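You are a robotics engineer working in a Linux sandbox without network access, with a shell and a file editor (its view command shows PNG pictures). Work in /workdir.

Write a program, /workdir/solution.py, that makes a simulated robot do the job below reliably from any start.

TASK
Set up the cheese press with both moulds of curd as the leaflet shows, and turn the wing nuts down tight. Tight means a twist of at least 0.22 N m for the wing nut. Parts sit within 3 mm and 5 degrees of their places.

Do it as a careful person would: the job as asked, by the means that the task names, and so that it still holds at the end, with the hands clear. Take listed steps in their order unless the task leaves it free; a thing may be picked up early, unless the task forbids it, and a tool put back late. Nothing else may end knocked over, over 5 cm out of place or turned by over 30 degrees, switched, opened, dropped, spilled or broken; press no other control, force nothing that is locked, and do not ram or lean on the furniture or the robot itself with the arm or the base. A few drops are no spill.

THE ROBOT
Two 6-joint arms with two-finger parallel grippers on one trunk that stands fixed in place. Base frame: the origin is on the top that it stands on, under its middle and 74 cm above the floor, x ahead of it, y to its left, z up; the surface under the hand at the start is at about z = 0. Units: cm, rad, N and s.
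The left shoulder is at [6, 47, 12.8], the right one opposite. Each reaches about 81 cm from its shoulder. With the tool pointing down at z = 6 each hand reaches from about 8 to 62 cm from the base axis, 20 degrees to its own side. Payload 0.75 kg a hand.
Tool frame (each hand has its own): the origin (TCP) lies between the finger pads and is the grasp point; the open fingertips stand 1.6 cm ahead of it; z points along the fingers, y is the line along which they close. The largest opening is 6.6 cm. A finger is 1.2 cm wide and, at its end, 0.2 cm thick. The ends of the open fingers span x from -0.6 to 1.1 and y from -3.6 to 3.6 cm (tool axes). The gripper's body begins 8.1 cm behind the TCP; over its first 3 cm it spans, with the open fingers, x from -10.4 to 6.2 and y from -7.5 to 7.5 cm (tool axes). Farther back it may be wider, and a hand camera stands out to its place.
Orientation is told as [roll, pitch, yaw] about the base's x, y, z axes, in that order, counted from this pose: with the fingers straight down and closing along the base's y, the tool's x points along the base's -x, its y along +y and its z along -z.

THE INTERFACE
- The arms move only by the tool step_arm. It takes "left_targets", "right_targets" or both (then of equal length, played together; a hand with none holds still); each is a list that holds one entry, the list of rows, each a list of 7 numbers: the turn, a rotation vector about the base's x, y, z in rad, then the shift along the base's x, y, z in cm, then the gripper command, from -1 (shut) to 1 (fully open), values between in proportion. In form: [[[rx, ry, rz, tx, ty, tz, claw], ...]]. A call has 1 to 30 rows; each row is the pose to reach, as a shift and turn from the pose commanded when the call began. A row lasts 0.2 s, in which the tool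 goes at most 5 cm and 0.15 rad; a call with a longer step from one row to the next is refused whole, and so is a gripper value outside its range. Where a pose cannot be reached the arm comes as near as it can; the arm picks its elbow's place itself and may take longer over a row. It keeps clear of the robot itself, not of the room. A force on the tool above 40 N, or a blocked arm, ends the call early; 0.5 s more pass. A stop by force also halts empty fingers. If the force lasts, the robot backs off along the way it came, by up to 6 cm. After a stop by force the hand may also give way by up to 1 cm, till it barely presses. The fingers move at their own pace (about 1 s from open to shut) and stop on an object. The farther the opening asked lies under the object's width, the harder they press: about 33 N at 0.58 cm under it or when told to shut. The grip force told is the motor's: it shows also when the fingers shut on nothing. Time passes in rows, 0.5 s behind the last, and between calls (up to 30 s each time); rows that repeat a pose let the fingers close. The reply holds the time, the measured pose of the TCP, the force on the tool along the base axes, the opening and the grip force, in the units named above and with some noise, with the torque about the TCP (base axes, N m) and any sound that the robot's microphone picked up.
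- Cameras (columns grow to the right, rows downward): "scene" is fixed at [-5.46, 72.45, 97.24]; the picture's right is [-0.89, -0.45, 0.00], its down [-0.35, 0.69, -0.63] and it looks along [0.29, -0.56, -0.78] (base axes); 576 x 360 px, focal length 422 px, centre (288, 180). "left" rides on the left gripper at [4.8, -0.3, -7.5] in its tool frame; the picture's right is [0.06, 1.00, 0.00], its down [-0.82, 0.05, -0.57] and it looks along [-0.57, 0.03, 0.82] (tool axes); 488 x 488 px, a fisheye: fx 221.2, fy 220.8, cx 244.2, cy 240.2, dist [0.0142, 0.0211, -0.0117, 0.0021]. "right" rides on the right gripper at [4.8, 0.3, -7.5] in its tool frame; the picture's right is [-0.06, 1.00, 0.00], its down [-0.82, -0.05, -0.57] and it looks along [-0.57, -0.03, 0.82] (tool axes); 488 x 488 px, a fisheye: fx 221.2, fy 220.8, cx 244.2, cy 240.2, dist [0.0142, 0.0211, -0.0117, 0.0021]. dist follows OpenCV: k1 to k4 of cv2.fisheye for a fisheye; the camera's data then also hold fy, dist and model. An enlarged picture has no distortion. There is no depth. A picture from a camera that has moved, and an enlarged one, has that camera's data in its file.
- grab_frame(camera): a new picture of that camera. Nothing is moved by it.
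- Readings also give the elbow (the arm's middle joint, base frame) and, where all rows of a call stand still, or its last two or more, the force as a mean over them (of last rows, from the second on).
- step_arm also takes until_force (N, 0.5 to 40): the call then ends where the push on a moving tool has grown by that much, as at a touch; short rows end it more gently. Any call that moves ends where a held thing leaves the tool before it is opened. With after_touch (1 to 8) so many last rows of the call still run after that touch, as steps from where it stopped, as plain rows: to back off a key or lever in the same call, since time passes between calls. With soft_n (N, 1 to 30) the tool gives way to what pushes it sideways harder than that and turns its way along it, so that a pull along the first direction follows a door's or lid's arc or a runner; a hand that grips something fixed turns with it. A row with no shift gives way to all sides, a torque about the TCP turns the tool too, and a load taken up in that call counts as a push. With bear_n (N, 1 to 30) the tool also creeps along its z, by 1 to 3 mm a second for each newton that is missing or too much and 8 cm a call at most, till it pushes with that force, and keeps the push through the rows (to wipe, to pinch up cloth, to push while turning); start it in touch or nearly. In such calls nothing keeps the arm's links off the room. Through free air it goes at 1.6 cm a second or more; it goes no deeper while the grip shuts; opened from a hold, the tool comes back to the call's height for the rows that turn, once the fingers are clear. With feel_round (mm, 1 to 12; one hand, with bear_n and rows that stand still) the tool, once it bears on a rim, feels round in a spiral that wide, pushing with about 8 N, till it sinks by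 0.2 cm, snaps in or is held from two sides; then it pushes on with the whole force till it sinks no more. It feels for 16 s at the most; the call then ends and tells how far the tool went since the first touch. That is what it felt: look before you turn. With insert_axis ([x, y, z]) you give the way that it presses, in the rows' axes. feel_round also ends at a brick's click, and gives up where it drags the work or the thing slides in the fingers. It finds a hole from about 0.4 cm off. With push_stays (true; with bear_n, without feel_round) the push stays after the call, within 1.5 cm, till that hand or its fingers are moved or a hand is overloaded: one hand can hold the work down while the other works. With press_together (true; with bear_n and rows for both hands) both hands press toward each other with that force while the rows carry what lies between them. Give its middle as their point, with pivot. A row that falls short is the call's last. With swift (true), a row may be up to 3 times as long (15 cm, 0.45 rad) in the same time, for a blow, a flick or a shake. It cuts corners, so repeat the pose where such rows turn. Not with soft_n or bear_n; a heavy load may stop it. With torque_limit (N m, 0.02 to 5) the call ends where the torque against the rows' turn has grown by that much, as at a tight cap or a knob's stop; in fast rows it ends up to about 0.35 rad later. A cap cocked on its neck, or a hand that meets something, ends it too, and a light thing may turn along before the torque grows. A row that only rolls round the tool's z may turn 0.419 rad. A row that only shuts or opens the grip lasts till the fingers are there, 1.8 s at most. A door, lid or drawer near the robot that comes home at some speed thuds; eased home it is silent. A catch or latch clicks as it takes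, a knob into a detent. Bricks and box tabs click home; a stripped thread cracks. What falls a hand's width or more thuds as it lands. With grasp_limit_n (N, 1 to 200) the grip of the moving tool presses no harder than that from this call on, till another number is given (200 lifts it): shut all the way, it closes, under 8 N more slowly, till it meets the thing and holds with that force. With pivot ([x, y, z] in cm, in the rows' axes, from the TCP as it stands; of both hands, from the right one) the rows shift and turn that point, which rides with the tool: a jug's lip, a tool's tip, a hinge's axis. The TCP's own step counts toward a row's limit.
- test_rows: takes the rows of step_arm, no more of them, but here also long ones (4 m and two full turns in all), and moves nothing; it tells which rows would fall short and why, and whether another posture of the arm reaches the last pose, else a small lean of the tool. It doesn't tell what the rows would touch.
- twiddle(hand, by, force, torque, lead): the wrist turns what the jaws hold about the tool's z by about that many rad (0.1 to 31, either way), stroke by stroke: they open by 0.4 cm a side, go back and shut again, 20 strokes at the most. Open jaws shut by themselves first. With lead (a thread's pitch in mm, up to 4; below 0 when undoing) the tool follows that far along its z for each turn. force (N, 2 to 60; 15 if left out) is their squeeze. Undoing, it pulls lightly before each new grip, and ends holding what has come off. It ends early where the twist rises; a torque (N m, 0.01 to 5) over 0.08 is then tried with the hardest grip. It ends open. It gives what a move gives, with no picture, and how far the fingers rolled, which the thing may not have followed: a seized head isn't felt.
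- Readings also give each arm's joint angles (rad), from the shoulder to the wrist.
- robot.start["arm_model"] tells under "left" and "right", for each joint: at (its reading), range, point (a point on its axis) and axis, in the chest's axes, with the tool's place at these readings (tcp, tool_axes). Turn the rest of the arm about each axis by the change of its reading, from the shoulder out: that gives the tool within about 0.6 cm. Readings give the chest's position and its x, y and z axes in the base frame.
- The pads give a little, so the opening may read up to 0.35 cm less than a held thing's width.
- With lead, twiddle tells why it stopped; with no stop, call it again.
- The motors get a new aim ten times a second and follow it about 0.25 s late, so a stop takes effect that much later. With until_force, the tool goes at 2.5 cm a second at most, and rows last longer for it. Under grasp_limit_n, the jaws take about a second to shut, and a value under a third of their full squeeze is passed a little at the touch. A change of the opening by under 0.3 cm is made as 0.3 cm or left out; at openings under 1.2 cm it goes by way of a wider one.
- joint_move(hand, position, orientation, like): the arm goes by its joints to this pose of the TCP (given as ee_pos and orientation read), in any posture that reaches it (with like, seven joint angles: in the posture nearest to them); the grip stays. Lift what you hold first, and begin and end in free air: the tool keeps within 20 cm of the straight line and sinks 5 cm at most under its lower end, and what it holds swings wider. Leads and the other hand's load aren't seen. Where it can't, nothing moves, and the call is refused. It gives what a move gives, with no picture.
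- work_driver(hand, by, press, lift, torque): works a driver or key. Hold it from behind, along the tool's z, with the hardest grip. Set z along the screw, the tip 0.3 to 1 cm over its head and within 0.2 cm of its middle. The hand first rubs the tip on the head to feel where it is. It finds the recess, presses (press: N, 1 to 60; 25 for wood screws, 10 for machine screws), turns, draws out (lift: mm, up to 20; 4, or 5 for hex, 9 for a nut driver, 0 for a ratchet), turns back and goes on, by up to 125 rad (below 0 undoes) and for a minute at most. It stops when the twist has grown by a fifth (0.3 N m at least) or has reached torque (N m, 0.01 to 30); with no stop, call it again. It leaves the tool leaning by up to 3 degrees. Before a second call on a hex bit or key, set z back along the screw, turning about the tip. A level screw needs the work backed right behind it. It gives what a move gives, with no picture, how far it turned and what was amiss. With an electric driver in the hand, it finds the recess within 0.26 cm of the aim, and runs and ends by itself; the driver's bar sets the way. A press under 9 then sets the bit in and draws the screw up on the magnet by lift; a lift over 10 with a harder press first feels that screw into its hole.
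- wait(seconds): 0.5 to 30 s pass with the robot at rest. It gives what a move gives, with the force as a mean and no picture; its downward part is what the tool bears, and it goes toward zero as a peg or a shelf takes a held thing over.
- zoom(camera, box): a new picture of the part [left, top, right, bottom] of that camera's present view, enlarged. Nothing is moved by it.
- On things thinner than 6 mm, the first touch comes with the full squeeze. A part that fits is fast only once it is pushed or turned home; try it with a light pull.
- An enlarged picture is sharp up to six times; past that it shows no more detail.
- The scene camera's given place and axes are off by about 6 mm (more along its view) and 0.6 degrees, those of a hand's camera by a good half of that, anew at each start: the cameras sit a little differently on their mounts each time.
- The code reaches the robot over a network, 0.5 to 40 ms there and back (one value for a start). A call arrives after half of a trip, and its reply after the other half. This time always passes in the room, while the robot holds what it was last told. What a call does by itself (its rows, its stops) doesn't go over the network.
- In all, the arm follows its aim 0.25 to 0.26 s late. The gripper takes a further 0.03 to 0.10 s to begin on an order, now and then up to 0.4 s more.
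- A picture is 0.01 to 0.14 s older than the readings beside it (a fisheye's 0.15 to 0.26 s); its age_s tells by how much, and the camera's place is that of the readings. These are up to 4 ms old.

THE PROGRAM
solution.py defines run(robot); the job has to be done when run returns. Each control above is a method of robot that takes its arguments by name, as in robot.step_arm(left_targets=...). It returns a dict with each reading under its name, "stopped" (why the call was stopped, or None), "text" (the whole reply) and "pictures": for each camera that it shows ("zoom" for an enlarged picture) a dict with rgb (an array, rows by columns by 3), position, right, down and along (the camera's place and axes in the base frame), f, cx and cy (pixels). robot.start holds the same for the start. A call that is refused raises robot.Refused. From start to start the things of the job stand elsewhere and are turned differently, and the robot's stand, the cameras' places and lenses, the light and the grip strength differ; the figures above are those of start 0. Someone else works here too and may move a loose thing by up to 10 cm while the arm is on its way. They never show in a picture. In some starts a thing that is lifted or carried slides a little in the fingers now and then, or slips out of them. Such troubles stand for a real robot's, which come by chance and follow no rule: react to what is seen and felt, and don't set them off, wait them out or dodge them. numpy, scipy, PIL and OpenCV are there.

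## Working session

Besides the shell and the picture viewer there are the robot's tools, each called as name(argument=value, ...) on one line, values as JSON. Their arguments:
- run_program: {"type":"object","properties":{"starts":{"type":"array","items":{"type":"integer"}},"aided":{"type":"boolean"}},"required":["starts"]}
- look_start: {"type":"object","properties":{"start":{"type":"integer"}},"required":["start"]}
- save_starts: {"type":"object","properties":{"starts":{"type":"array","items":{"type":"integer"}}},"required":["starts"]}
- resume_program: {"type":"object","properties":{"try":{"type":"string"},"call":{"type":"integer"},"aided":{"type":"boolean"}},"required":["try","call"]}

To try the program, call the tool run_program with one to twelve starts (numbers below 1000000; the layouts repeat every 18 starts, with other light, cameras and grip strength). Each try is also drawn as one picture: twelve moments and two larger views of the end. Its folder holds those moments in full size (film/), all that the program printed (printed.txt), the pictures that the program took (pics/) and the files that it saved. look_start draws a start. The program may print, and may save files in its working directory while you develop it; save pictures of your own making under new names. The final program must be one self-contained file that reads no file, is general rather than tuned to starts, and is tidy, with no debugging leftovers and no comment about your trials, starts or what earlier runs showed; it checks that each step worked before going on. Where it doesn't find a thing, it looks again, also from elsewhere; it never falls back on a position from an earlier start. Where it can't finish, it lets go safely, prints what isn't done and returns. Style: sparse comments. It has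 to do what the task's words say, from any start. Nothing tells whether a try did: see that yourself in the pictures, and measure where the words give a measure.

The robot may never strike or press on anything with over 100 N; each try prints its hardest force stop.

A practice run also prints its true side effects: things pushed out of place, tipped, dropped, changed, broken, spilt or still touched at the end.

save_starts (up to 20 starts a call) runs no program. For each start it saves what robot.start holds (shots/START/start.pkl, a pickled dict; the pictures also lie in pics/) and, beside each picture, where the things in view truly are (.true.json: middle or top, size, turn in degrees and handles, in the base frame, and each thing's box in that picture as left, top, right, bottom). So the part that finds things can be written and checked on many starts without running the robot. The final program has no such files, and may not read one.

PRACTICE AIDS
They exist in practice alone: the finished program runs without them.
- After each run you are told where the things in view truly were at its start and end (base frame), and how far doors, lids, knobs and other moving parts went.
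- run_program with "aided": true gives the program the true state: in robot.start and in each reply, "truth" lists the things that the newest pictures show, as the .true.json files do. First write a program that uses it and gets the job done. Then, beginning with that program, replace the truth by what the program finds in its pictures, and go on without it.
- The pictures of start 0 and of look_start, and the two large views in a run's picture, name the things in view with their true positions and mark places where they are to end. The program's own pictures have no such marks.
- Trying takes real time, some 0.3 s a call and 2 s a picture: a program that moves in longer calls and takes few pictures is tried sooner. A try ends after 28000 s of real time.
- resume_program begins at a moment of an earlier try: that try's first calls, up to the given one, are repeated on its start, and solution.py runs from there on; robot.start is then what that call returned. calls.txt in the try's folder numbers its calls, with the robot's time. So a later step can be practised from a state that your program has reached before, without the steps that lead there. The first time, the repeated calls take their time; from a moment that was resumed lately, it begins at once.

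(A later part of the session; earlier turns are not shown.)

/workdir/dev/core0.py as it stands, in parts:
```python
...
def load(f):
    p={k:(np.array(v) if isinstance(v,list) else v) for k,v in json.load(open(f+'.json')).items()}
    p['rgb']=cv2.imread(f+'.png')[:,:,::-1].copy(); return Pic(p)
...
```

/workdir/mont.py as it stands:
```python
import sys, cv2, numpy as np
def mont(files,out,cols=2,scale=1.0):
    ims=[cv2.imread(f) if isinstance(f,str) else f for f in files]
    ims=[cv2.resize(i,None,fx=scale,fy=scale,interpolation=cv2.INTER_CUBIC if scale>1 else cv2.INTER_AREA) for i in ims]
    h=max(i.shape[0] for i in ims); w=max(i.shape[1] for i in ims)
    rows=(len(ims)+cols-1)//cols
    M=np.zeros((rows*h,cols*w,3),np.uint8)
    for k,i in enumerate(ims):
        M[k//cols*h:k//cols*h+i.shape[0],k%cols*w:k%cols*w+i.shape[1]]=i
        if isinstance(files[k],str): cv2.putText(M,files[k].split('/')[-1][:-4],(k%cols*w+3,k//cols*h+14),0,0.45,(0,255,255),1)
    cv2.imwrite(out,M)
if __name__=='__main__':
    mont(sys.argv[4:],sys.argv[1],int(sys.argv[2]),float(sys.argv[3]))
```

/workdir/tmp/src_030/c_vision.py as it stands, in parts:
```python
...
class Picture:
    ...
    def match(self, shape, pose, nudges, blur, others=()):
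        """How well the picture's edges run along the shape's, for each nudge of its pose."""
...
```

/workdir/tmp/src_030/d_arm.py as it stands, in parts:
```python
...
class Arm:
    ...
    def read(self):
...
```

View /workdir/tmp/m.png

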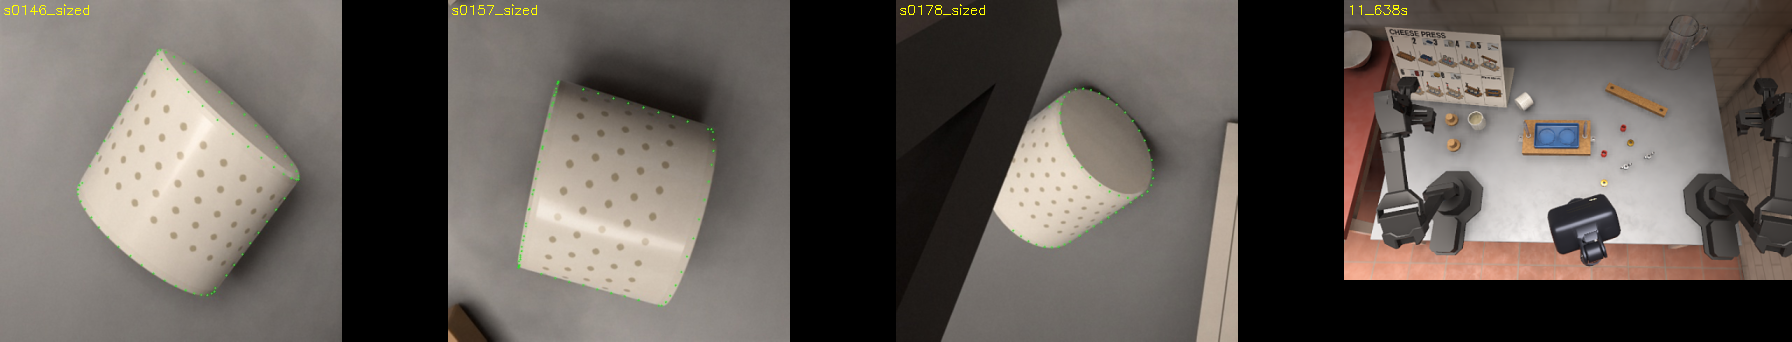

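```bash
cd /workdir && cat > dev/trace.py <<'EOF'
import pickle,sys,numpy as np
np.set_printoptions(precision=2,suppress=True,linewidth=200)
L=pickle.load(open(f'/workdir/runs/{sys.argv[1]}/log.pkl','rb')); side=sys.argv[4]
for n,name,k,r in L[int(sys.argv[2]):int(sys.argv[3])+1]:
    rows=k.get(side+'_targets',[[]])[0]
    if side+'_ee_pos' not in r: print(n,name); continue
    print(n,name[:5],len(rows),np.array(rows[-1]) if rows else '',{a:b for a,b in k.items() if 'targets' not in a},'->',r[side+'_ee_pos'],'q6',r[side+'_joint angles'][-1],'w',r[side+'_grip_width'],r[side+'_finger_force'],r[side+'_wrist_force'],(r['stopped'] or '')[:8]+(r['stopped'] or '')[11:17]+(r['stopped'] or '')[30:48])
EOF
python dev/trace.py 030_start160 584 622 right | cut -c1-220; python - <<'EOF'
import pickle
L=pickle.load(open('/workdir/runs/030_start160/log.pkl','rb')); print(L[596][3]['stopped'])
EOF
python mont.py tmp/m.png 4 0.7 $(ls runs/030_start160/pics/*zoom.png | awk -F/ '{n=$NF+0; if(n>=630&&n<=670) print}' | head -4)
```

```text
584 step_ 4 [ 0.01 -0.   -0.11  0.   -0.    0.   -1.  ] {'torque_limit': 0.12} -> [25.28, -15.37, 18.5] q6 1.958 w 4.28 18.0 [0.9, 3.5, 0.4] 
585 step_ 3 [0. 0. 0. 0. 0. 0. 1.] {} -> [25.24, -15.51, 18.5] q6 1.967 w 6.6 0.0 [-0.5, 1.2, -0.6] 
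586 step_ 25 [-0.24  0.02  3.13 -0.01  0.   -0.    1.  ] {} -> [25.62, -15.62, 18.62] q6 -1.141 w 6.6 0.1 [1.8, 2.3, 1.2] 
587 step_ 3 [ 0.  0.  0.  0.  0.  0. -1.] {'grasp_limit_n': 20} -> [25.52, -15.65, 18.56] q6 -1.143 w 4.28 17.7 [1.7, 0.8, -1.0] 
588 step_ 30 [ 0.11 -0.01 -1.51  0.01  0.01  0.   -1.  ] {'torque_limit': 0.12} -> [25.29, -15.67, 18.56] q6 0.353 w 4.28 18.7 [0.7, 0.6, 0.9] 
589 step_ 30 [ 0.11 -0.01 -1.51  0.01 -0.01  0.   -1.  ] {'torque_limit': 0.12} -> [25.29, -15.45, 18.51] q6 1.85 w 4.28 18.0 [-0.2, 1.8, 0.6] 
590 step_ 4 [ 0.01 -0.   -0.11  0.   -0.    0.   -1.  ] {'torque_limit': 0.12} -> [25.3, -15.44, 18.51] q6 1.951 w 4.28 17.7 [0.5, 1.2, 0.2] 
591 step_ 3 [0. 0. 0. 0. 0. 0. 1.] {} -> [25.31, -15.5, 18.53] q6 1.96 w 6.6 0.0 [1.0, 0.6, -1.0] 
592 step_ 25 [-0.24  0.02  3.13 -0.01  0.   -0.    1.  ] {} -> [25.68, -15.64, 18.59] q6 -1.145 w 6.6 0.2 [1.2, 1.3, -0.2] 
593 step_ 3 [ 0.  0.  0.  0.  0.  0. -1.] {'grasp_limit_n': 20} -> [23.85, -15.93, 18.57] q6 -1.15 w 1.21 16.2 [-13.5, -9.7, 2.5] 
594 step_ 3 [0. 0. 0. 0. 0. 0. 1.] {} -> [23.31, -16.33, 18.72] q6 -1.141 w 6.09 0.0 [-19.3, -20.3, 7.3] 
595 zoom
596 step_ 6 [ 0.03 -0.02  0.    1.95  0.16 -1.4   1.  ] {} -> [23.17, -16.48, 18.71] q6 -1.159 w 6.44 0.0 [-3.0, -5.1, 4.9] stopped row 4  the force on the 
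597 step_ 3 [ 0.   -0.   -0.03  0.    0.   -0.    1.  ] {} -> [23.09, -16.51, 18.74] q6 -1.126 w 6.53 0.1 [-3.3, -3.0, -0.7] 
598 step_ 3 [0. 0. 0. 0. 0. 0. 1.] {} -> [23.09, -16.51, 18.74] q6 -1.126 w 6.54 0.0 [-2.6, -4.7, -0.5] 
599 step_ 3 [ 0.  0.  0.  0.  0.  0. -1.] {'grasp_limit_n': 20} -> [23.77, -16.06, 18.97] q6 -1.126 w 0.92 20.2 [3.3, 3.5, 4.8] 
600 step_ 3 [0. 0. 0. 0. 0. 0. 1.] {} -> [23.25, -16.47, 18.94] q6 -1.124 w 6.43 0.2 [-3.2, -5.0, 7.0] 
601 zoom
602 step_ 7 [ 0.04 -0.02 -0.    2.27  0.68 -1.22  1.  ] {} -> [23.3, -16.53, 18.9] q6 -1.148 w 6.44 0.1 [-2.7, -2.1, 4.3] stopped row 7  the force on the 
603 step_ 3 [-0.  0.  0. -0. -0.  0.  1.] {} -> [23.32, -16.52, 18.98] q6 -1.147 w 6.46 0.1 [-3.5, -3.3, 4.9] 
604 step_ 3 [0. 0. 0. 0. 0. 0. 1.] {} -> [23.31, -16.53, 18.98] q6 -1.147 w 6.48 0.0 [-2.4, -2.8, 6.1] 
605 step_ 3 [ 0.  0.  0.  0.  0.  0. -1.] {'grasp_limit_n': 20} -> [24.9, -15.85, 18.92] q6 -1.152 w 3.15 18.2 [13.7, 14.4, 0.1] 
606 step_ 3 [0. 0. 0. 0. 0. 0. 1.] {} -> [23.57, -16.69, 19.05] q6 -1.148 w 6.49 0.0 [-3.3, -5.7, 5.7] 
607 zoom
608 step_ 7 [ 0.03 -0.03  0.01  1.91  1.18 -1.07  1.  ] {} -> [23.66, -16.64, 19.04] q6 -1.162 w 6.15 0.0 [1.8, 1.7, -2.9] stopped row 7  the force on the 
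609 step_ 3 [ 0.   -0.   -0.01  0.    0.   -0.    1.  ] {} -> [23.51, -16.76, 19.09] q6 -1.161 w 6.56 0.1 [-0.1, -1.9, 1.3] stopped row 3  the force on the 
610 step_ 3 [0. 0. 0. 0. 0. 0. 1.] {} -> [23.5, -16.77, 19.09] q6 -1.161 w 6.56 0.1 [-0.9, -2.0, 1.3] 
611 step_ 3 [ 0.  0.  0.  0.  0.  0. -1.] {'grasp_limit_n': 20} -> [24.96, -15.92, 18.97] q6 -1.162 w 3.16 17.2 [14.7, 16.8, -4.3] 
612 step_ 3 [0. 0. 0. 0. 0. 0. 1.] {} -> [23.6, -16.75, 19.12] q6 -1.161 w 6.49 0.1 [0.0, -0.9, 3.3] 
613 zoom
614 step_ 6 [ 0.03 -0.03  0.01  1.75  1.03 -1.33  1.  ] {} -> [23.81, -16.64, 19.07] q6 -1.171 w 6.07 0.0 [-18.2, -23.2, 23.3] 
615 step_ 3 [ 0.   -0.   -0.01  0.    0.   -0.    1.  ] {} -> [23.66, -16.49, 18.99] q6 -1.173 w 6.04 0.1 [-20.7, -23.0, 22.2] 
616 step_ 3 [0. 0. 0. 0. 0. 0. 1.] {} -> [23.66, -16.49, 18.99] q6 -1.173 w 6.04 0.0 [-20.5, -23.0, 20.4] 
617 step_ 3 [ 0.  0.  0.  0.  0.  0. -1.] {'grasp_limit_n': 20} -> [24.55, -15.62, 18.44] q6 -1.173 w 2.94 18.2 [-7.8, -6.9, 7.3] 
618 step_ 3 [0. 0. 0. 0. 0. 0. 1.] {} -> [23.54, -16.42, 18.61] q6 -1.171 w 5.54 0.0 [-0.4, -0.2, -0.1] stopped row 1  the force on the 
619 zoom
620 step_ 6 [ 0.03 -0.05  0.    2.14  0.95 -0.41  1.  ] {} -> [23.39, -16.53, 18.66] q6 -1.178 w 6.04 0.1 [-22.4, -25.9, 13.7] 
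621 step_ 3 [ 0.   -0.   -0.01  0.    0.   -0.    1.  ] {} -> [23.4, -16.52, 18.66] q6 -1.178 w 6.0 0.0 [-22.8, -24.2, 14.2] 
622 step_ 3 [0. 0. 0. 0. 0. 0. 1.] {} -> [23.4, -16.51, 18.66] q6 -1.178 w 5.98 0.1 [-22.2, -25.5, 14.4] 
stopped in row 4 (right hand): the force on the tool passed its limit at 49 N (the readings are from after the stop); the commanded pose is now the measured one
```

```bash
cd /workdir && python - <<'EOF'
import re,glob
for shape in ('whey pan','mould'):
    out=[]
    for f in sorted(glob.glob('/workdir/runs/0[23]*/notes.txt')):
        L=open(f).read().split('\n'); cur=None
        for i,l in enumerate(L):
            m=re.match(r'\[\d+\] plan (.*?) (left|right) .*?(relay)?\s+\[[^\]]*\]$',l)
            if m: cur=m[1] if 'relay' not in l else None
            if cur==shape and re.match(r'\[\d+\]\s+(down|entry)',l) and not re.match(r'\[\d+\]\s+down',L[i+1]):
                z=float(re.findall(r'\[([^\]]*)\]',l)[-2].split()[2]); out.append((round(z,2),'B' if 'blocked' in L[i+1] else ''))
    print(shape,' '.join(f'{z}{b}' for z,b in sorted(out)))
EOF
grep -h "placed whey" runs/030*/notes.txt runs/029*/notes.txt runs/022*/notes.txt| cut -d' ' -f5- | cut -c1-70; for r in 164 167; do grep -B4 -A3 "not seen clearly" runs/030_start$r/notes.txt | cut -c1-120; done; python mont.py tmp/m.png 4 0.9 runs/030_start164/s0109_seat.jpg runs/030_start167/s0129_seat.jpg
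```

```text
whey pan -0.36 -0.09 -0.07 -0.07 -0.06 -0.06 -0.03 -0.03 -0.02 -0.01 -0.01 -0.01 -0.0 0.01 0.01 0.03 0.03 0.05 0.07 0.08 0.09 0.09 0.13 0.13 0.15 0.17 0.18 0.2 0.23 0.25B 0.26 0.27 0.28 0.28B 0.29B 0.31 0.31 0.32 0.32 0.32B 0.33B 0.34B 0.34B 0.34B 0.34B 0.35B 0.36B 0.36B 0.36B 0.37B 0.37B 0.38B 0.39B 0.41B 0.44B 0.45B 0.47 0.51B 0.52B 0.54B 0.68B 0.71B 1.62B
mould -0.49 -0.4 -0.37 -0.29 -0.27 -0.24 -0.24 -0.23 -0.22 -0.22 -0.22 -0.21 -0.21 -0.2 -0.2 -0.2 -0.2 -0.19 -0.19 -0.19 -0.19 -0.19 -0.19 -0.19 -0.18 -0.18 -0.17 -0.17 -0.17 -0.17 -0.17 -0.17 -0.16 -0.16 -0.16 -0.16 -0.15 -0.15 -0.15 -0.15 -0.15 -0.14 -0.14 -0.13 -0.13 -0.13 -0.13 -0.12 -0.12 -0.12 -0.12 -0.12 -0.11 -0.11 -0.11 -0.11 -0.11 -0.1 -0.08 0.07 0.09 0.44B
0.95 21 [ 0.35 -0.04  0.09] [ 0.01 -0.09  0.08] true [30.0, 9.9, 3.0] 
0.71 160 [-0.48 -4.62 -0.44] [-0.01 -0.12 -0.05] true [30.0, 9.9, 3.0]
1.00 39 [ 0.35  0.32 -0.42] [ 0.02 -0.23  0.15] true [30.1, -0.2, 3.4]
0.66 198 [-0.62 -5.11  0.16] [ 0.11 -0.18  0.11] true [30.1, -0.2, 3.4
0.74 102 [ 0.12  4.93 -0.14] [-0.15  0.28  0.16] true [19.9, -4.9, 3.0
0.94 189 [-0.08 -0.47 -0.07] [-0.11  0.09  0.19] true [19.9, -4.9, 3.0
1.00 32 [ 0.72 -0.48 -0.96] [-0.03 -0.    0.1 ] true [25.0, 4.9, 3.4] 
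0.60 202 [-0.25 -4.83  0.23] [ 0.1  -0.08  0.11] true [25.0, 4.9, 3.4]
0.97 31 [ 3.03 -1.16  0.56] [-0.03  0.28  0.33] true [29.9, 10.1, 3.4]
0.69 217 [ 2.38 -5.47  0.04] [-0.08  0.13  0.24] true [29.9, 10.1, 3.4
0.72 87 [-1.57 -0.9  -0.26] [-0.1  -0.11  0.27] true [25.0, -5.3, 3.4]
0.72 206 [-2.66 -5.16 -0.15] [-0.04 -0.29  0.24] true [25.0, -5.3, 3.4
0.77 90 [-1.8  -0.47  0.01] [-0.09  0.12  0.07] true [25.0, 0.1, 3.0] 
0.94 190 [ 0.09 -0.59 -0.39] [-0.07  0.12  0.12] true [25.0, 0.1, 3.0]
1.00 15 [ 0.35 -0.52  0.35] [-0.03 -0.    0.06] true [29.9, 10.1, 3.0]
0.73 173 [ 1.45 -3.3   1.34] [-0.17  0.1   0.13] true [29.9, 10.1, 3.0
0.69 236 [-1.33  0.74 -0.89] [-0.08  0.42  0.21] true [29.9, 10.1, 3.0
1.00 19 [ 0.2  -0.29 -0.01] [0.05 0.   0.11] true [30.1, 0.0, 3.0] y90
0.66 212 [ 0.16 -3.52  0.07] [-0.14  0.07  0.17] true [30.1, 0.0, 3.0]
0.67 238 [-1.33  0.72 -0.87] [0.06 0.33 0.19] true [30.1, 0.0, 3.0] y9
0.75 92 [-1.51 -0.26 -0.05] [ 0.01 -0.01  0.37] true [25.1, -0.3, 3.4]
0.73 202 [-2.62 -5.07  0.08] [ 0.04 -0.29  0.27] true [25.1, -0.3, 3.4
0.81 97 [-1.83 -0.42  0.4 ] [-0.12  0.15  0.06] true [24.9, -4.9, 3.0]
0.94 178 [ 0.05 -0.45 -0.06] [-0.13  0.09  0.18] true [24.9, -4.9, 3.0
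1.00 32 [ 0.89 -0.05  0.04] [-0.06 -0.02  0.07] true [30.0, -0.1, 3.0]
0.89 206 [-0.01 -0.61  0.24] [-0.05 -0.01  0.16] true [30.0, -0.1, 3.0
0.80 76 [-1.47  0.64  0.34] [-0.05  0.05  0.1 ] true [20.0, -0.1, 3.0]
0.74 209 [-0.4  -4.29 -0.35] [-0.07 -0.05  0.07] true [20.0, -0.1, 3.0
1.00 21 [ 0.31 -0.26  0.19] [-0.06 -0.    0.02] true [29.9, 10.1, 3.0]
0.75 157 [-0.36 -4.87 -0.3 ] [-0.12  0.07 -0.04] true [29.9, 10.1, 3.0
1.00 20 [ 0.34 -0.5  -0.41] [-0.07 -0.    0.1 ] true [29.9, 0.1, 3.0] 
0.87 188 [ 0.09 -0.84 -0.3 ] [-0.09  0.14  0.1 ] true [29.9, 0.1, 3.0]
0.59 244 [-1.37  0.77 -1.12] [-0.1   0.38  0.3 ] true [29.9, 0.1, 3.0]
0.75 101 [-0.2   4.63 -0.09] [-0.01  0.31  0.17] true [20.0, -4.9, 3.0
0.92 190 [ 0.04 -0.66 -0.01] [0.01 0.14 0.13] true [20.0, -4.9, 3.0] y
1.00 44 [ 0.14  0.03 -0.05] [-0.13  0.02  0.2 ] true [24.9, 5.1, 3.0] 
0.70 226 [ 0.79 -3.25  0.56] [-0.27  0.03  0.22] true [24.9, 5.1, 3.0]
0.95 39 [ 0.15 -0.17  0.07] [-0.02 -0.02  0.11] true [30.0, 10.0, 3.0]
0.95 183 [ 0.09 -0.38  0.09] [-0.06  0.01  0.15] true [30.0, 10.0, 3.0
0.96 78 [0.2  0.15 0.01] [-0.1   0.04  0.18] true [24.9, -5.0, 3.0] y-
0.95 179 [-0.07 -0.26  0.09] [-0.1   0.06  0.18] true [24.9, -5.0, 3.0
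1.00 28 [ 0.63 -0.32 -0.5 ] [-0.02 -0.    0.08] true [25.0, 4.7, 3.4] 
0.66 205 [-0.54 -5.28  0.53] [ 0.13 -0.28  0.08] true [25.0, 4.7, 3.4]
[104] blocked 0.41
[106] hold whey pan 0.22 0.79 180 [-0.3  -1.57  0.11] [-0.04 -0.   -0.04]
[108] hold whey pan 0.22 0.77 180 [ 0.04 -0.01 -0.01] [0.   0.   0.02]
[109] seat press 0.00 0 [0. 0. 0.]
[109] trouble the press was not seen clearly
[117] entry 0 [-0.34 -0.16 -0.23] [-0.01  0.    0.16] [ 0.1 -0.2  2.9]
[118]   down 0.28 [-0.01 -0.    0.13] [ 0.4  2.  12.5] 
[124] confirm whey pan [14.93  2.94  1.13] 89.71 0.79 0.79 true [14.3, 2.9, 1.2] y-91 t0
[123] blocked 0.52
[126] hold whey pan 0.23 0.75 122 [ 0.01 -2.46 -0.01] [-0.06  0.01 -0.05]
[128] hold whey pan 0.23 0.71 122 [ 0.07 -0.25  0.12] [ 0.02 -0.01 -0.01]
[129] seat press 0.00 0 [0. 0. 0.]
[129] trouble the press was not seen clearly
[137] entry 0 [-0.16 -0.25  0.15] [ 0.15 -0.09  0.18] [0.1 4.2 9.3]
[138]   down 0.30 [ 0.15 -0.09  0.18] [ 0.1  4.2 12.7] 
[144] confirm whey pan [14.99  2.86  1.25] 91.51 0.78 0.78 true [15.3, 2.8, 1.2] y91 t0
```

View /workdir/tmp/m.png

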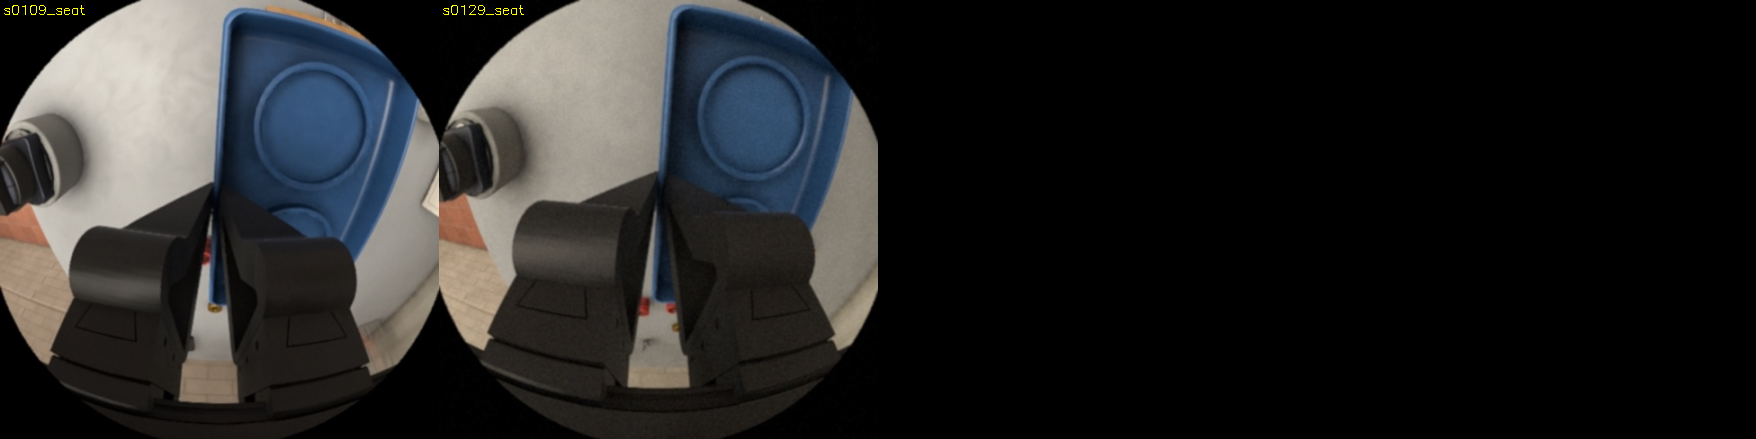

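```bash
cd /workdir && grep "placed whey" runs/030_start{156,158,159,160,162}/notes.txt | cut -c15-140; python mont.py tmp/m.png 3 1.25 $(for r in 156 158 162; do for n in $(grep "placed whey" runs/030_start$r/notes.txt | head -1 | sed 's/\[\([0-9]*\)\].*/\1/'); do printf "runs/030_start$r/s%04d_placed.jpg " $n; done; done; for r in 156 158 162; do for n in $(grep "placed whey" runs/030_start$r/notes.txt | sed -n 2p | sed 's/\[\([0-9]*\)\].*/\1/'); do printf "runs/030_start$r/s%04d_placed.jpg " $n; done; done)
```

```text
156/notes.txt:[106] placed whey pan 1.00 39 [ 0.35  0.32 -0.42] [ 0.02 -0.23  0.15] true [30.1, -0.2, 3.4] y-90 t2
156/notes.txt:[111] placed whey pan 0.66 198 [-0.62 -5.11  0.16] [ 0.11 -0.18  0.11] true [30.1, -0.2, 3.4] y-90 t2
158/notes.txt:[101] placed whey pan 1.00 32 [ 0.72 -0.48 -0.96] [-0.03 -0.    0.1 ] true [25.0, 4.9, 3.4] y-91 t2
158/notes.txt:[106] placed whey pan 0.60 202 [-0.25 -4.83  0.23] [ 0.1  -0.08  0.11] true [25.0, 4.9, 3.4] y-91 t2
159/notes.txt:[105] placed whey pan 0.97 31 [ 3.03 -1.16  0.56] [-0.03  0.28  0.33] true [29.9, 10.1, 3.4] y-90 t2
159/notes.txt:[110] placed whey pan 0.69 217 [ 2.38 -5.47  0.04] [-0.08  0.13  0.24] true [29.9, 10.1, 3.4] y-90 t2
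160/notes.txt:[106] placed whey pan 0.72 87 [-1.57 -0.9  -0.26] [-0.1  -0.11  0.27] true [25.0, -5.3, 3.4] y-90 t2
160/notes.txt:[111] placed whey pan 0.72 206 [-2.66 -5.16 -0.15] [-0.04 -0.29  0.24] true [25.0, -5.3, 3.4] y-90 t2
162/notes.txt:[98] placed whey pan 0.77 90 [-1.8  -0.47  0.01] [-0.09  0.12  0.07] true [25.0, 0.1, 3.0] y-90 t0
162/notes.txt:[103] placed whey pan 0.94 190 [ 0.09 -0.59 -0.39] [-0.07  0.12  0.12] true [25.0, 0.1, 3.0] y-90 t0
```

View /workdir/tmp/m.png

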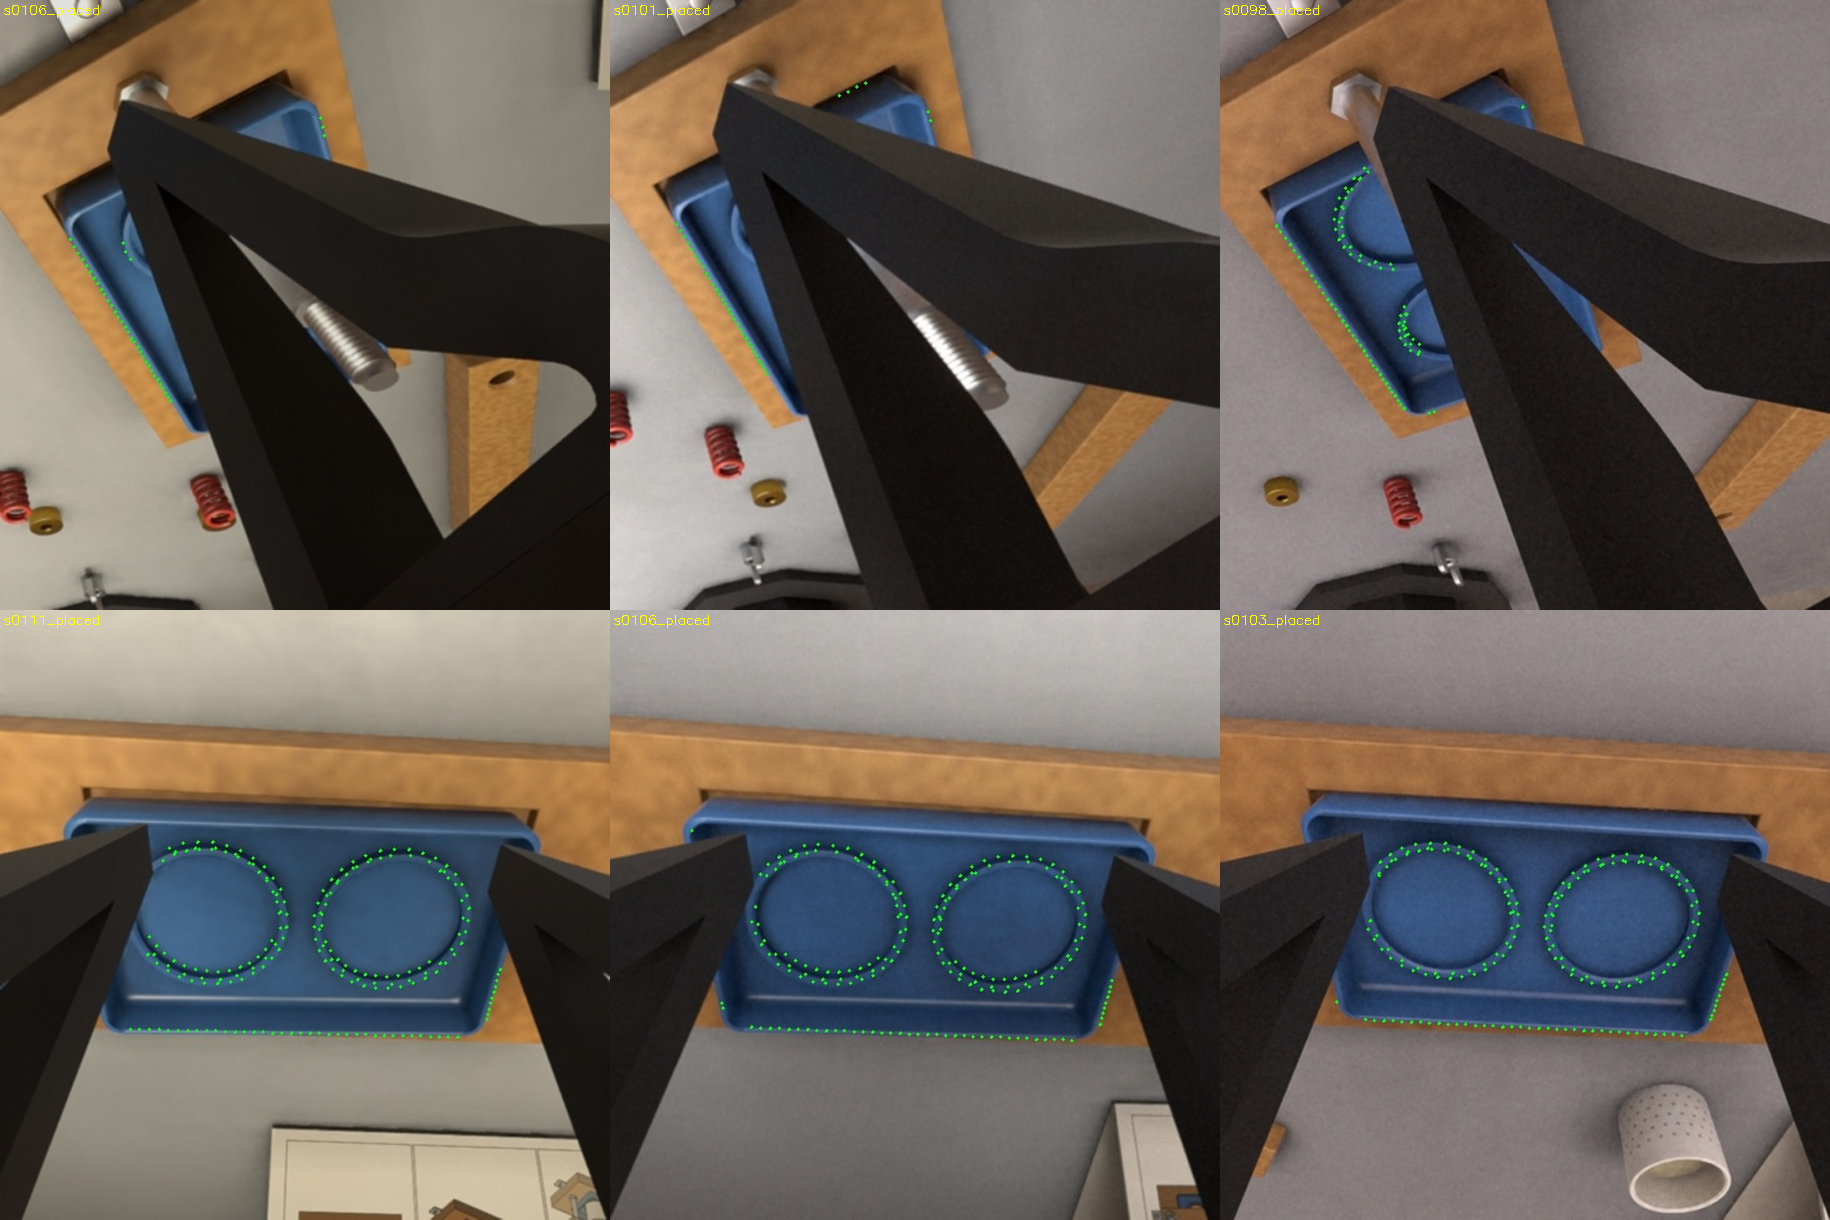

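```bash
cd /workdir && wc -l src/*.py && cat src/a_base.py src/b_shapes.py
```

```text
  139 src/a_base.py
  205 src/b_shapes.py
  139 src/c_vision.py
  298 src/d_arm.py
  249 src/e_find.py
  225 src/f_plan.py
  239 src/g_bench.py
  423 src/h_job.py
 1917 total
"""Assemble the cheese press with two arms, guided by the hand cameras."""
import collections
import contextlib
import functools
import itertools

import cv2
import numpy as np
from scipy.spatial import ConvexHull
from scipy.spatial.transform import Rotation

inv, norm, rad = np.linalg.inv, np.linalg.norm, np.radians
UP = np.array([0.0, 0.0, 1.0])


class Trouble(Exception):
    """A step did not work; it may be tried again."""


# ---------------------------------------------------------------- poses

def turn(v):
    return cv2.Rodrigues(np.array(v, float))[0] if np.ndim(v) == 1 else Rotation.from_rotvec(v).as_matrix()


def turn_of(R):
    axis, cosine = np.array([R[2, 1] - R[1, 2], R[0, 2] - R[2, 0], R[1, 0] - R[0, 1]]) / 2, (R.trace() - 1) / 2
    if cosine < -0.9:
        return Rotation.from_matrix(R).as_rotvec()
    return axis * np.arctan2(norm(axis), cosine) / max(norm(axis), 1e-15)


def frame(p=(0, 0, 0), v=(0, 0, 0)):
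    T = np.eye(4)
    T[:3, :3], T[:3, 3] = turn(v), p
    return T


def flat(x, y, z=0.0, yaw=0.0):
    return frame((x, y, z), (0, 0, yaw))


def apply(T, P):
    return np.asarray(P) @ T[:3, :3].T + T[:3, 3]


def nudged(T, d):
    """T turned about its own origin by d[:3] and shifted by d[3:], in base axes."""
    N = T.copy()
    N[:3, :3] = turn(d[:3]) @ T[:3, :3]
    N[:3, 3] += d[3:]
    return N


def shifted(T, d):
    return frame(d) @ T


def gap(A, B):
    """The nudge that takes B to A."""
    return np.concatenate([turn_of(A[:3, :3] @ B[:3, :3].T), A[:3, 3] - B[:3, 3]])


def yaw_of(T):
    return np.arctan2(T[1, 0], T[0, 0])


def tilt_of(T):
    return np.arccos(np.clip(T[2, 2], -1, 1))


def lowest(pose, solids):
    return min(apply(pose, solid.corners)[:, 2].min() for solid in solids)


def wrap(a, period=2 * np.pi):
    return (a + period / 2) % period - period / 2


def hand_pose(p, yaw, lean=0.0):
    """Fingers down, turned by yaw and leaning about their closing line, away from the camera."""
    return frame(p, (0, 0, yaw)) @ frame(v=(0, np.pi - lean, 0))


def jacobian(f, n, h=1e-5):
    f0 = f(np.zeros(n))
    return f0, np.stack([(f(h * e) - f0) / h for e in np.eye(n)], -1)


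class Chain:
    """Kinematics of one arm."""
    JOINTS = [0, 1, 3, 4, 5, 6]

    def __init__(self, model, chest):
        self.chest = frame(chest)
        self.at, self.range, self.points, axes = (
            np.array(model[k], float)[self.JOINTS] for k in ("at", "range", "point", "axis"))
        self.axes = axes / norm(axes, axis=1, keepdims=True)
        self.tool = frame(model["tcp"], turn_of(np.array(model["tool_axes"]).T))
        tool, axes, points = self.links(np.zeros(6))
        self.from_zero, self.signs, self.shoulder, self.wrist = inv(tool), np.sign(axes.sum(1)), points[1], points[4]
        upper, fore = points[2] - points[1], points[4] - points[2]
        self.upper, self.fore, self.kink = norm(upper), norm(fore), np.arctan2(upper[0], upper[2])

    def links(self, q):
        """The tool's pose, and each joint's axis and a point on it."""
        T, axes, points = self.chest, [], []
        for angle, w, p in zip(q - self.at, self.axes, self.points):
            axes.append(T[:3, :3] @ w)
            points.append(apply(T, p))
            step = frame(p, angle * w)
            step[:3, 3] -= step[:3, :3] @ p
            T = T @ step
        return T @ self.tool, np.array(axes), np.array(points)

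    def pose(self, q):
        return self.links(q)[0]

    def motion(self, q):
        T, axes, points = self.links(q)
        return T, np.r_[axes.T, np.cross(axes, T[:3, 3] - points).T]

    def solve(self, T, near):
        """Joint angles for T with the elbow up and the wrist set as in near, or None."""
        moved = T @ self.from_zero
        x, y, z = apply(moved, self.wrist) - self.shoulder
        cosine = (x * x + y * y + z * z - self.upper ** 2 - self.fore ** 2) / (2 * self.upper * self.fore)
        if abs(cosine) > 0.99 or np.hypot(x, y) < 6:
            return None
        bearing, bend = np.arctan2(y, x), np.arccos(cosine)
        upper = np.arctan2(np.hypot(x, y), z) - np.arctan2(self.fore * np.sin(bend), self.upper + self.fore * cosine)
        M = turn((0, -upper - bend, 0)) @ turn((0, 0, -bearing)) @ moved[:3, :3]
        twist, pitch, roll = np.arctan2(M[1, 2], M[0, 2]), np.arccos(min(M[2, 2], 1)), np.arctan2(M[2, 1], -M[2, 0])
        if np.cos(twist - self.signs[3] * near[3]) < 0:
            twist, pitch, roll = twist + np.pi, -pitch, roll + np.pi
        return near + wrap(self.signs * (bearing, upper - self.kink, bend + self.kink, twist, pitch, roll) - near)

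    def within(self, q, margin=0.06):
        return bool(np.all(q > self.range[:, 0] + margin) and np.all(q < self.range[:, 1] - margin))


# ---------------------------------------------------------------- shapes

class Solid:
    """A convex body."""

    def __init__(self, corners):
        self.corners = np.array(corners, float)
        self.planes = np.unique(ConvexHull(self.corners).equations.round(5), axis=0)
        self.middle = (self.corners.min(0) + self.corners.max(0)) / 2
        self.radius = norm(self.corners - self.middle, axis=1).max()

    def outside(self, P):
        """About how far each point lies outside."""
        return (self.planes[:, :3] @ P.T + self.planes[:, 3:]).max(0)

    def maybe_hides(self, eye, P):
        rays = P - eye
        return norm(np.cross(rays, self.middle - eye), axis=1) < (self.radius + 0.5) * norm(rays, axis=1)

    def hides(self, eye, P, grow):
        a = self.planes[:, :3] @ eye + self.planes[:, 3] - grow
        b = P @ self.planes[:, :3].T + self.planes[:, 3] - grow
        t = a / np.where(np.abs(a - b) < 1e-9, 1e-9, a - b)
        enter = np.where(b < a, t, 0).max(1).clip(0)
        leave = np.where(b < a, 1, t).min(1).clip(None, 1)
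        return enter < leave

    def shell(self, pitch):
        """Points spread over the surface."""
        low, high = self.corners.min(0), self.corners.max(0)
        P = grid(*(np.linspace(a, b, int((b - a) / pitch) + 2) for a, b in zip(low, high)))
        for _ in range(3):
            out = P @ self.planes[:, :3].T + self.planes[:, 3]
            P = P - out.max(1).clip(0)[:, None] * self.planes[out.argmax(1), :3]
        return P[self.outside(P) > -0.3]


def grid(*ranges):
    return np.stack(np.meshgrid(*ranges, indexing="ij"), -1).reshape(-1, len(ranges)).astype(float)


def block(x, y, z):
    """A box; a single number stands for a span to both sides."""
    return Solid(grid(*((-s, s) if np.isscalar(s) else s for s in (x, y, z))))


def drum(r, z0, z1, at=(0, 0), top=None):
    a = np.arange(20) * np.pi / 10
    return Solid([(at[0] + s * np.cos(t), at[1] + s * np.sin(t), z) for t in a for s, z in ((r, z0), (top or r, z1))])


def line(a, b, n):
    """Points on an edge. Each has its direction, whether hue alone tells it, and the side from which it shows."""
    a, b = np.array(a, float), np.array(b, float)
    t = (np.arange(n)[:, None] + 0.75) / (n + 0.5)
    return np.c_[a + t * (b - a), np.tile((b - a) / norm(b - a), (n, 1)), np.zeros((n, 2))]


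def circle(r, z, n, at=(0, 0)):
    a = (np.arange(n) + 0.5) * 2 * np.pi / n
    return np.c_[at[0] + r * np.cos(a), at[1] + r * np.sin(a), np.full(n, z), -np.sin(a), np.cos(a), np.zeros((n, 3))]


def oblong(x, y, z, nx, ny, corner=0.2):
    return np.vstack([line((s * (corner - x), -s * y, z), (s * (x - corner), -s * y, z), nx) for s in (1, -1)]
                     + [line((s * x, s * (corner - y), z), (s * x, s * (y - corner), z), ny) for s in (1, -1)])


def by_hue(loop):
    return loop + np.eye(8)[6]


def from_outside(loop):
    return loop + np.eye(8)[7]


def from_inside(loop):
    return loop - np.eye(8)[7]


class Shape:
    """What is known of a thing: its edges, solid bulk and round sides, points that show its colour, the turn after
    which it looks the same, the tilts at which it can lie, and the tilt from which it rocks back upright."""

    def __init__(self, name, edges, solids, sides=(), skin=None, colour=None, period=None, height=0, rests=(0,), rocks=0.0):
        self.name, self.edges, self.solids, self.sides = name, np.vstack(edges), solids, sides
        self.skin = None if skin is None else skin[:, :3]
        self.colour, self.period, self.rests, self.rocks = colour, period, rad(rests), rocks
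        self.shell = np.vstack([s.shell(max(0.6, s.radius / 14)) for s in solids] or [self.edges[:, :3]])
        self.radius, self.height = norm(self.shell[:, :2], axis=1).max(), max(height, self.shell[:, 2].max())
        self.middle = UP * self.height / 2
        self.vivid, self.rough = colour in ("red", "wood", "blue"), 0.07 * (colour == "red")

    def outline(self, eye):
        """The edge points that can be seen from eye, in the thing's own frame."""
        E = self.edges
        parts = [E[E[:, 7] * np.sum(np.cross(E[:, 3:6], UP) * (eye - E[:, :3]), 1) >= 0]]
        for at, r, z0, z1, n in self.sides:
            d = eye[:2] - at
            if norm(d) > r * 1.2:
                for a in np.arctan2(d[1], d[0]) + np.arccos(r / norm(d)) * np.array([1, -1]):
                    x, y = at[0] + r * np.cos(a), at[1] + r * np.sin(a)
                    parts.append(line((x, y, z0), (x, y, z1), n))
        E = np.vstack(parts)
        for solid in self.solids:
            E = E[~solid.hides(eye, E[:, :3], -0.025)]
        return E


AXIS = (0.0, 0.0)
RODS, RINGS = ((10.8, 0.0), (-10.8, 0.0)), ((3.9, 0.0), (-3.9, 0.0))
BASE_TOP, SHOULDER, ROD_TIP = 2.38, 14.3, 16.12

PRESS = Shape(
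    "press",
    [oblong(13, 7, BASE_TOP, 32, 18), oblong(13, 7, 0, 16, 8), oblong(8.68, 5.18, BASE_TOP, 16, 9)]
    + [circle(0.3, ROD_TIP, 12, at) for at in RODS] + [circle(0.4, ROD_TIP - 0.23, 8, at) for at in RODS],
    [block(13, 7, (0, BASE_TOP))] + [drum(0.59, BASE_TOP, SHOULDER, at) for at in RODS]
    + [drum(0.39, SHOULDER, ROD_TIP - 0.23, at) for at in RODS]
    + [drum(0.39, ROD_TIP - 0.23, ROD_TIP, at, 0.3) for at in RODS],
    [(at, 0.6, 4.5, SHOULDER - 0.3, 14) for at in RODS] + [(at, 0.4, SHOULDER + 0.4, ROD_TIP - 0.3, 4) for at in RODS],
    oblong(12, 6, BASE_TOP, 12, 6), "wood", np.pi)

PAN = Shape(
    "whey pan",
    [by_hue(oblong(8.43, 4.93, 0.25, 30, 24, 0.8)), by_hue(from_inside(oblong(8.5, 5, 2.1, 36, 28, 0.8)))]
    + [loop for at in RINGS for loop in (
        circle(3.085, 0.8, 24, at), circle(3.32, 0.8, 36, at), from_outside(circle(3.35, 0.3, 30, at)),
        from_inside(circle(2.98, 0.3, 36, at)), from_outside(circle(2.99, 0.7, 36, at)))],
    [block(8.48, (s * 4.72, s * 4.98), (0.3, 2.1)) for s in (1, -1)]
    + [block((s * 8.22, s * 8.48), 4.98, (0.3, 2.1)) for s in (1, -1)] + [block(8.42, 4.92, (0, 0.28))],
    (), np.vstack([oblong(8.15, 4.65, 1.5, 8, 5), oblong(8.55, 5.05, 1.5, 8, 5)]), "blue", np.pi, height=2.4)

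MOULD = Shape(
    "mould", [circle(2.89, 5.13, 40), circle(2.6, 5.13, 28), circle(2.9, 0.08, 32)], [drum(2.88, 0.05, 5.13)],
    [(AXIS, 2.9, 0.5, 4.7, 8)], circle(0.9, 5.13, 10), "curd", rests=(0, 90), rocks=0.45)

FOLLOWER = Shape(
    "follower", [circle(2.5, 1.12, 40), circle(1.39, 3.87, 28), circle(2.5, 0.03, 32)],
    [drum(2.5, 0, 1.12), drum(1.39, 1.12, 3.87)], [(AXIS, 1.39, 1.5, 3.6, 6)],
    np.vstack([circle(0.8, 3.87, 8), circle(2, 1.12, 12), circle(2.51, 0.6, 12)]), "wood", rests=(0, 112, 180), rocks=0.65)

BAR = Shape(
    "bar", [oblong(12.98, 1.79, 1.96, 36, 7), oblong(12.98, 1.79, 0.05, 20, 4)] + [circle(0.68, 1.94, 12, at) for at in RODS],
    [block(12.98, 1.79, (0, 1.96))], (), np.vstack([oblong(9, 0.9, 1.96, 10, 1), oblong(9, 1.8, 1, 5, 1)]), "wood", np.pi,
    rests=(0, 90), rocks=0.87)

SPRING = Shape(
    "spring", [circle(1.07, 2.66, 28), circle(0.685, 2.66, 16), circle(1.07, 0.3, 20)], [drum(1.07, 0.3, 2.66)],
    [(AXIS, 1.07, 0.5, 2.45, 8)], np.vstack([circle(0.87, 2.66, 8), circle(1.08, 1.5, 16)]), "red",
    rests=(0, 90), rocks=0.3)

COLLAR = Shape(
    "collar", [circle(1.275, 0.97, 32), circle(0.46, 0.97, 14), circle(1.275, 0.02, 24)], [drum(1.275, 0, 0.97)],
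    [(AXIS, 1.275, 0, 0.97, 2)], np.vstack([circle(0.87, 0.97, 8), circle(1.28, 0.5, 16)]), "brass",
    rests=(0, 90), rocks=0.7)

WING = ((0.79, 1.24), (1.17, 2.45), (1.9, 2.45), (2.16, 2.12), (2.16, 0.9), (0.92, 0.27))
NUT = Shape(
    "wing nut",
    [circle(0.92, 1.24, 22), circle(0.425, 1.24, 16), circle(0.92, 0.03, 14)]
    + [line((s * a[0], y, a[1]), (s * b[0], y, b[1]), n) for s in (1, -1) for y in (0.215, -0.215)
       for a, b, n in zip(WING, WING[1:], (3, 3, 1, 2, 2))],
    [drum(0.92, 0, 1.24)] + [Solid([(s * x, y, z) for x, z in WING for y in (0.215, -0.215)]) for s in (1, -1)],
    [(AXIS, 0.92, 0, 1.24, 2)], np.vstack([circle(0.68, 1.24, 10), circle(0.93, 0.6, 10)]), "grey", np.pi,
    rests=(0, 90, 120), rocks=0.5)


def on_card(u, v):
    return u, -9.65 + v * 0.451, v * 0.892


CARD = Shape(
    "leaflet",
    [line(on_card(-21, v), on_card(21, v), n) for v, n in ((0, 30), (14, 12), (29.7, 30))]
    + [line(on_card(s * u, 0.8), on_card(s * u, v), n) for s in (1, -1)
       for u, v, n in ((4.05, 26.6, 7), (12.15, 26.6, 7), (21, 29.7, 24))],
    [Solid([(x, y, z) for x in (21, -21) for y, z in ((-9.65, 0), (3.75, 26.5), (9.65, 0))])])

FINGERTIP = 1.66
RAIL = block((-2.3, 2.7), 7.5, (-10.6, -8))
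HAND = [RAIL, Solid([(x, s * y, z) for x, y in ((2.7, 7.5), (4.6, 4)) for s in (1, -1) for z in (-10.6, -8.8)]),
        block((2.7, 6.2), 1.6, (-10, -7.7)), block((-10.5, -2.3), 2.6, (-14.6, -9.6)), drum(4.5, -24, -10.6)]


@functools.lru_cache(64)
def fingers(width):
    """The two fingers in the tool's frame."""
    sections = ((FINGERTIP, -0.25, 0.85, 0.2), (-1, -0.8, 1.45, 1.25), (-5, -2, 2.5, 3.0), (-8, -2, 2.5, 3.4))
    return [Solid([(x, side * (width / 2 + y), z) for z, *xs, thick in sections for x in xs for y in (0, thick)])
            for side in (1, -1)]


OPEN_HAND = np.vstack([solid.shell(1.5) for solid in HAND[:4] + fingers(6.6)])


def finger_outline(width):
    y, edges = width / 2, []
    for s in (1, -1):
        edges += [line((0.82, s * y, FINGERTIP), (-0.2, s * y, FINGERTIP), 10),
                  line((-0.2, s * y, FINGERTIP), (-0.78, s * y, -2), 16),
                  line((0.82, s * (y + 0.07), FINGERTIP), (1.37, s * (y + 1.19), -1), 12)]
    return Shape("fingers", edges, [])
```

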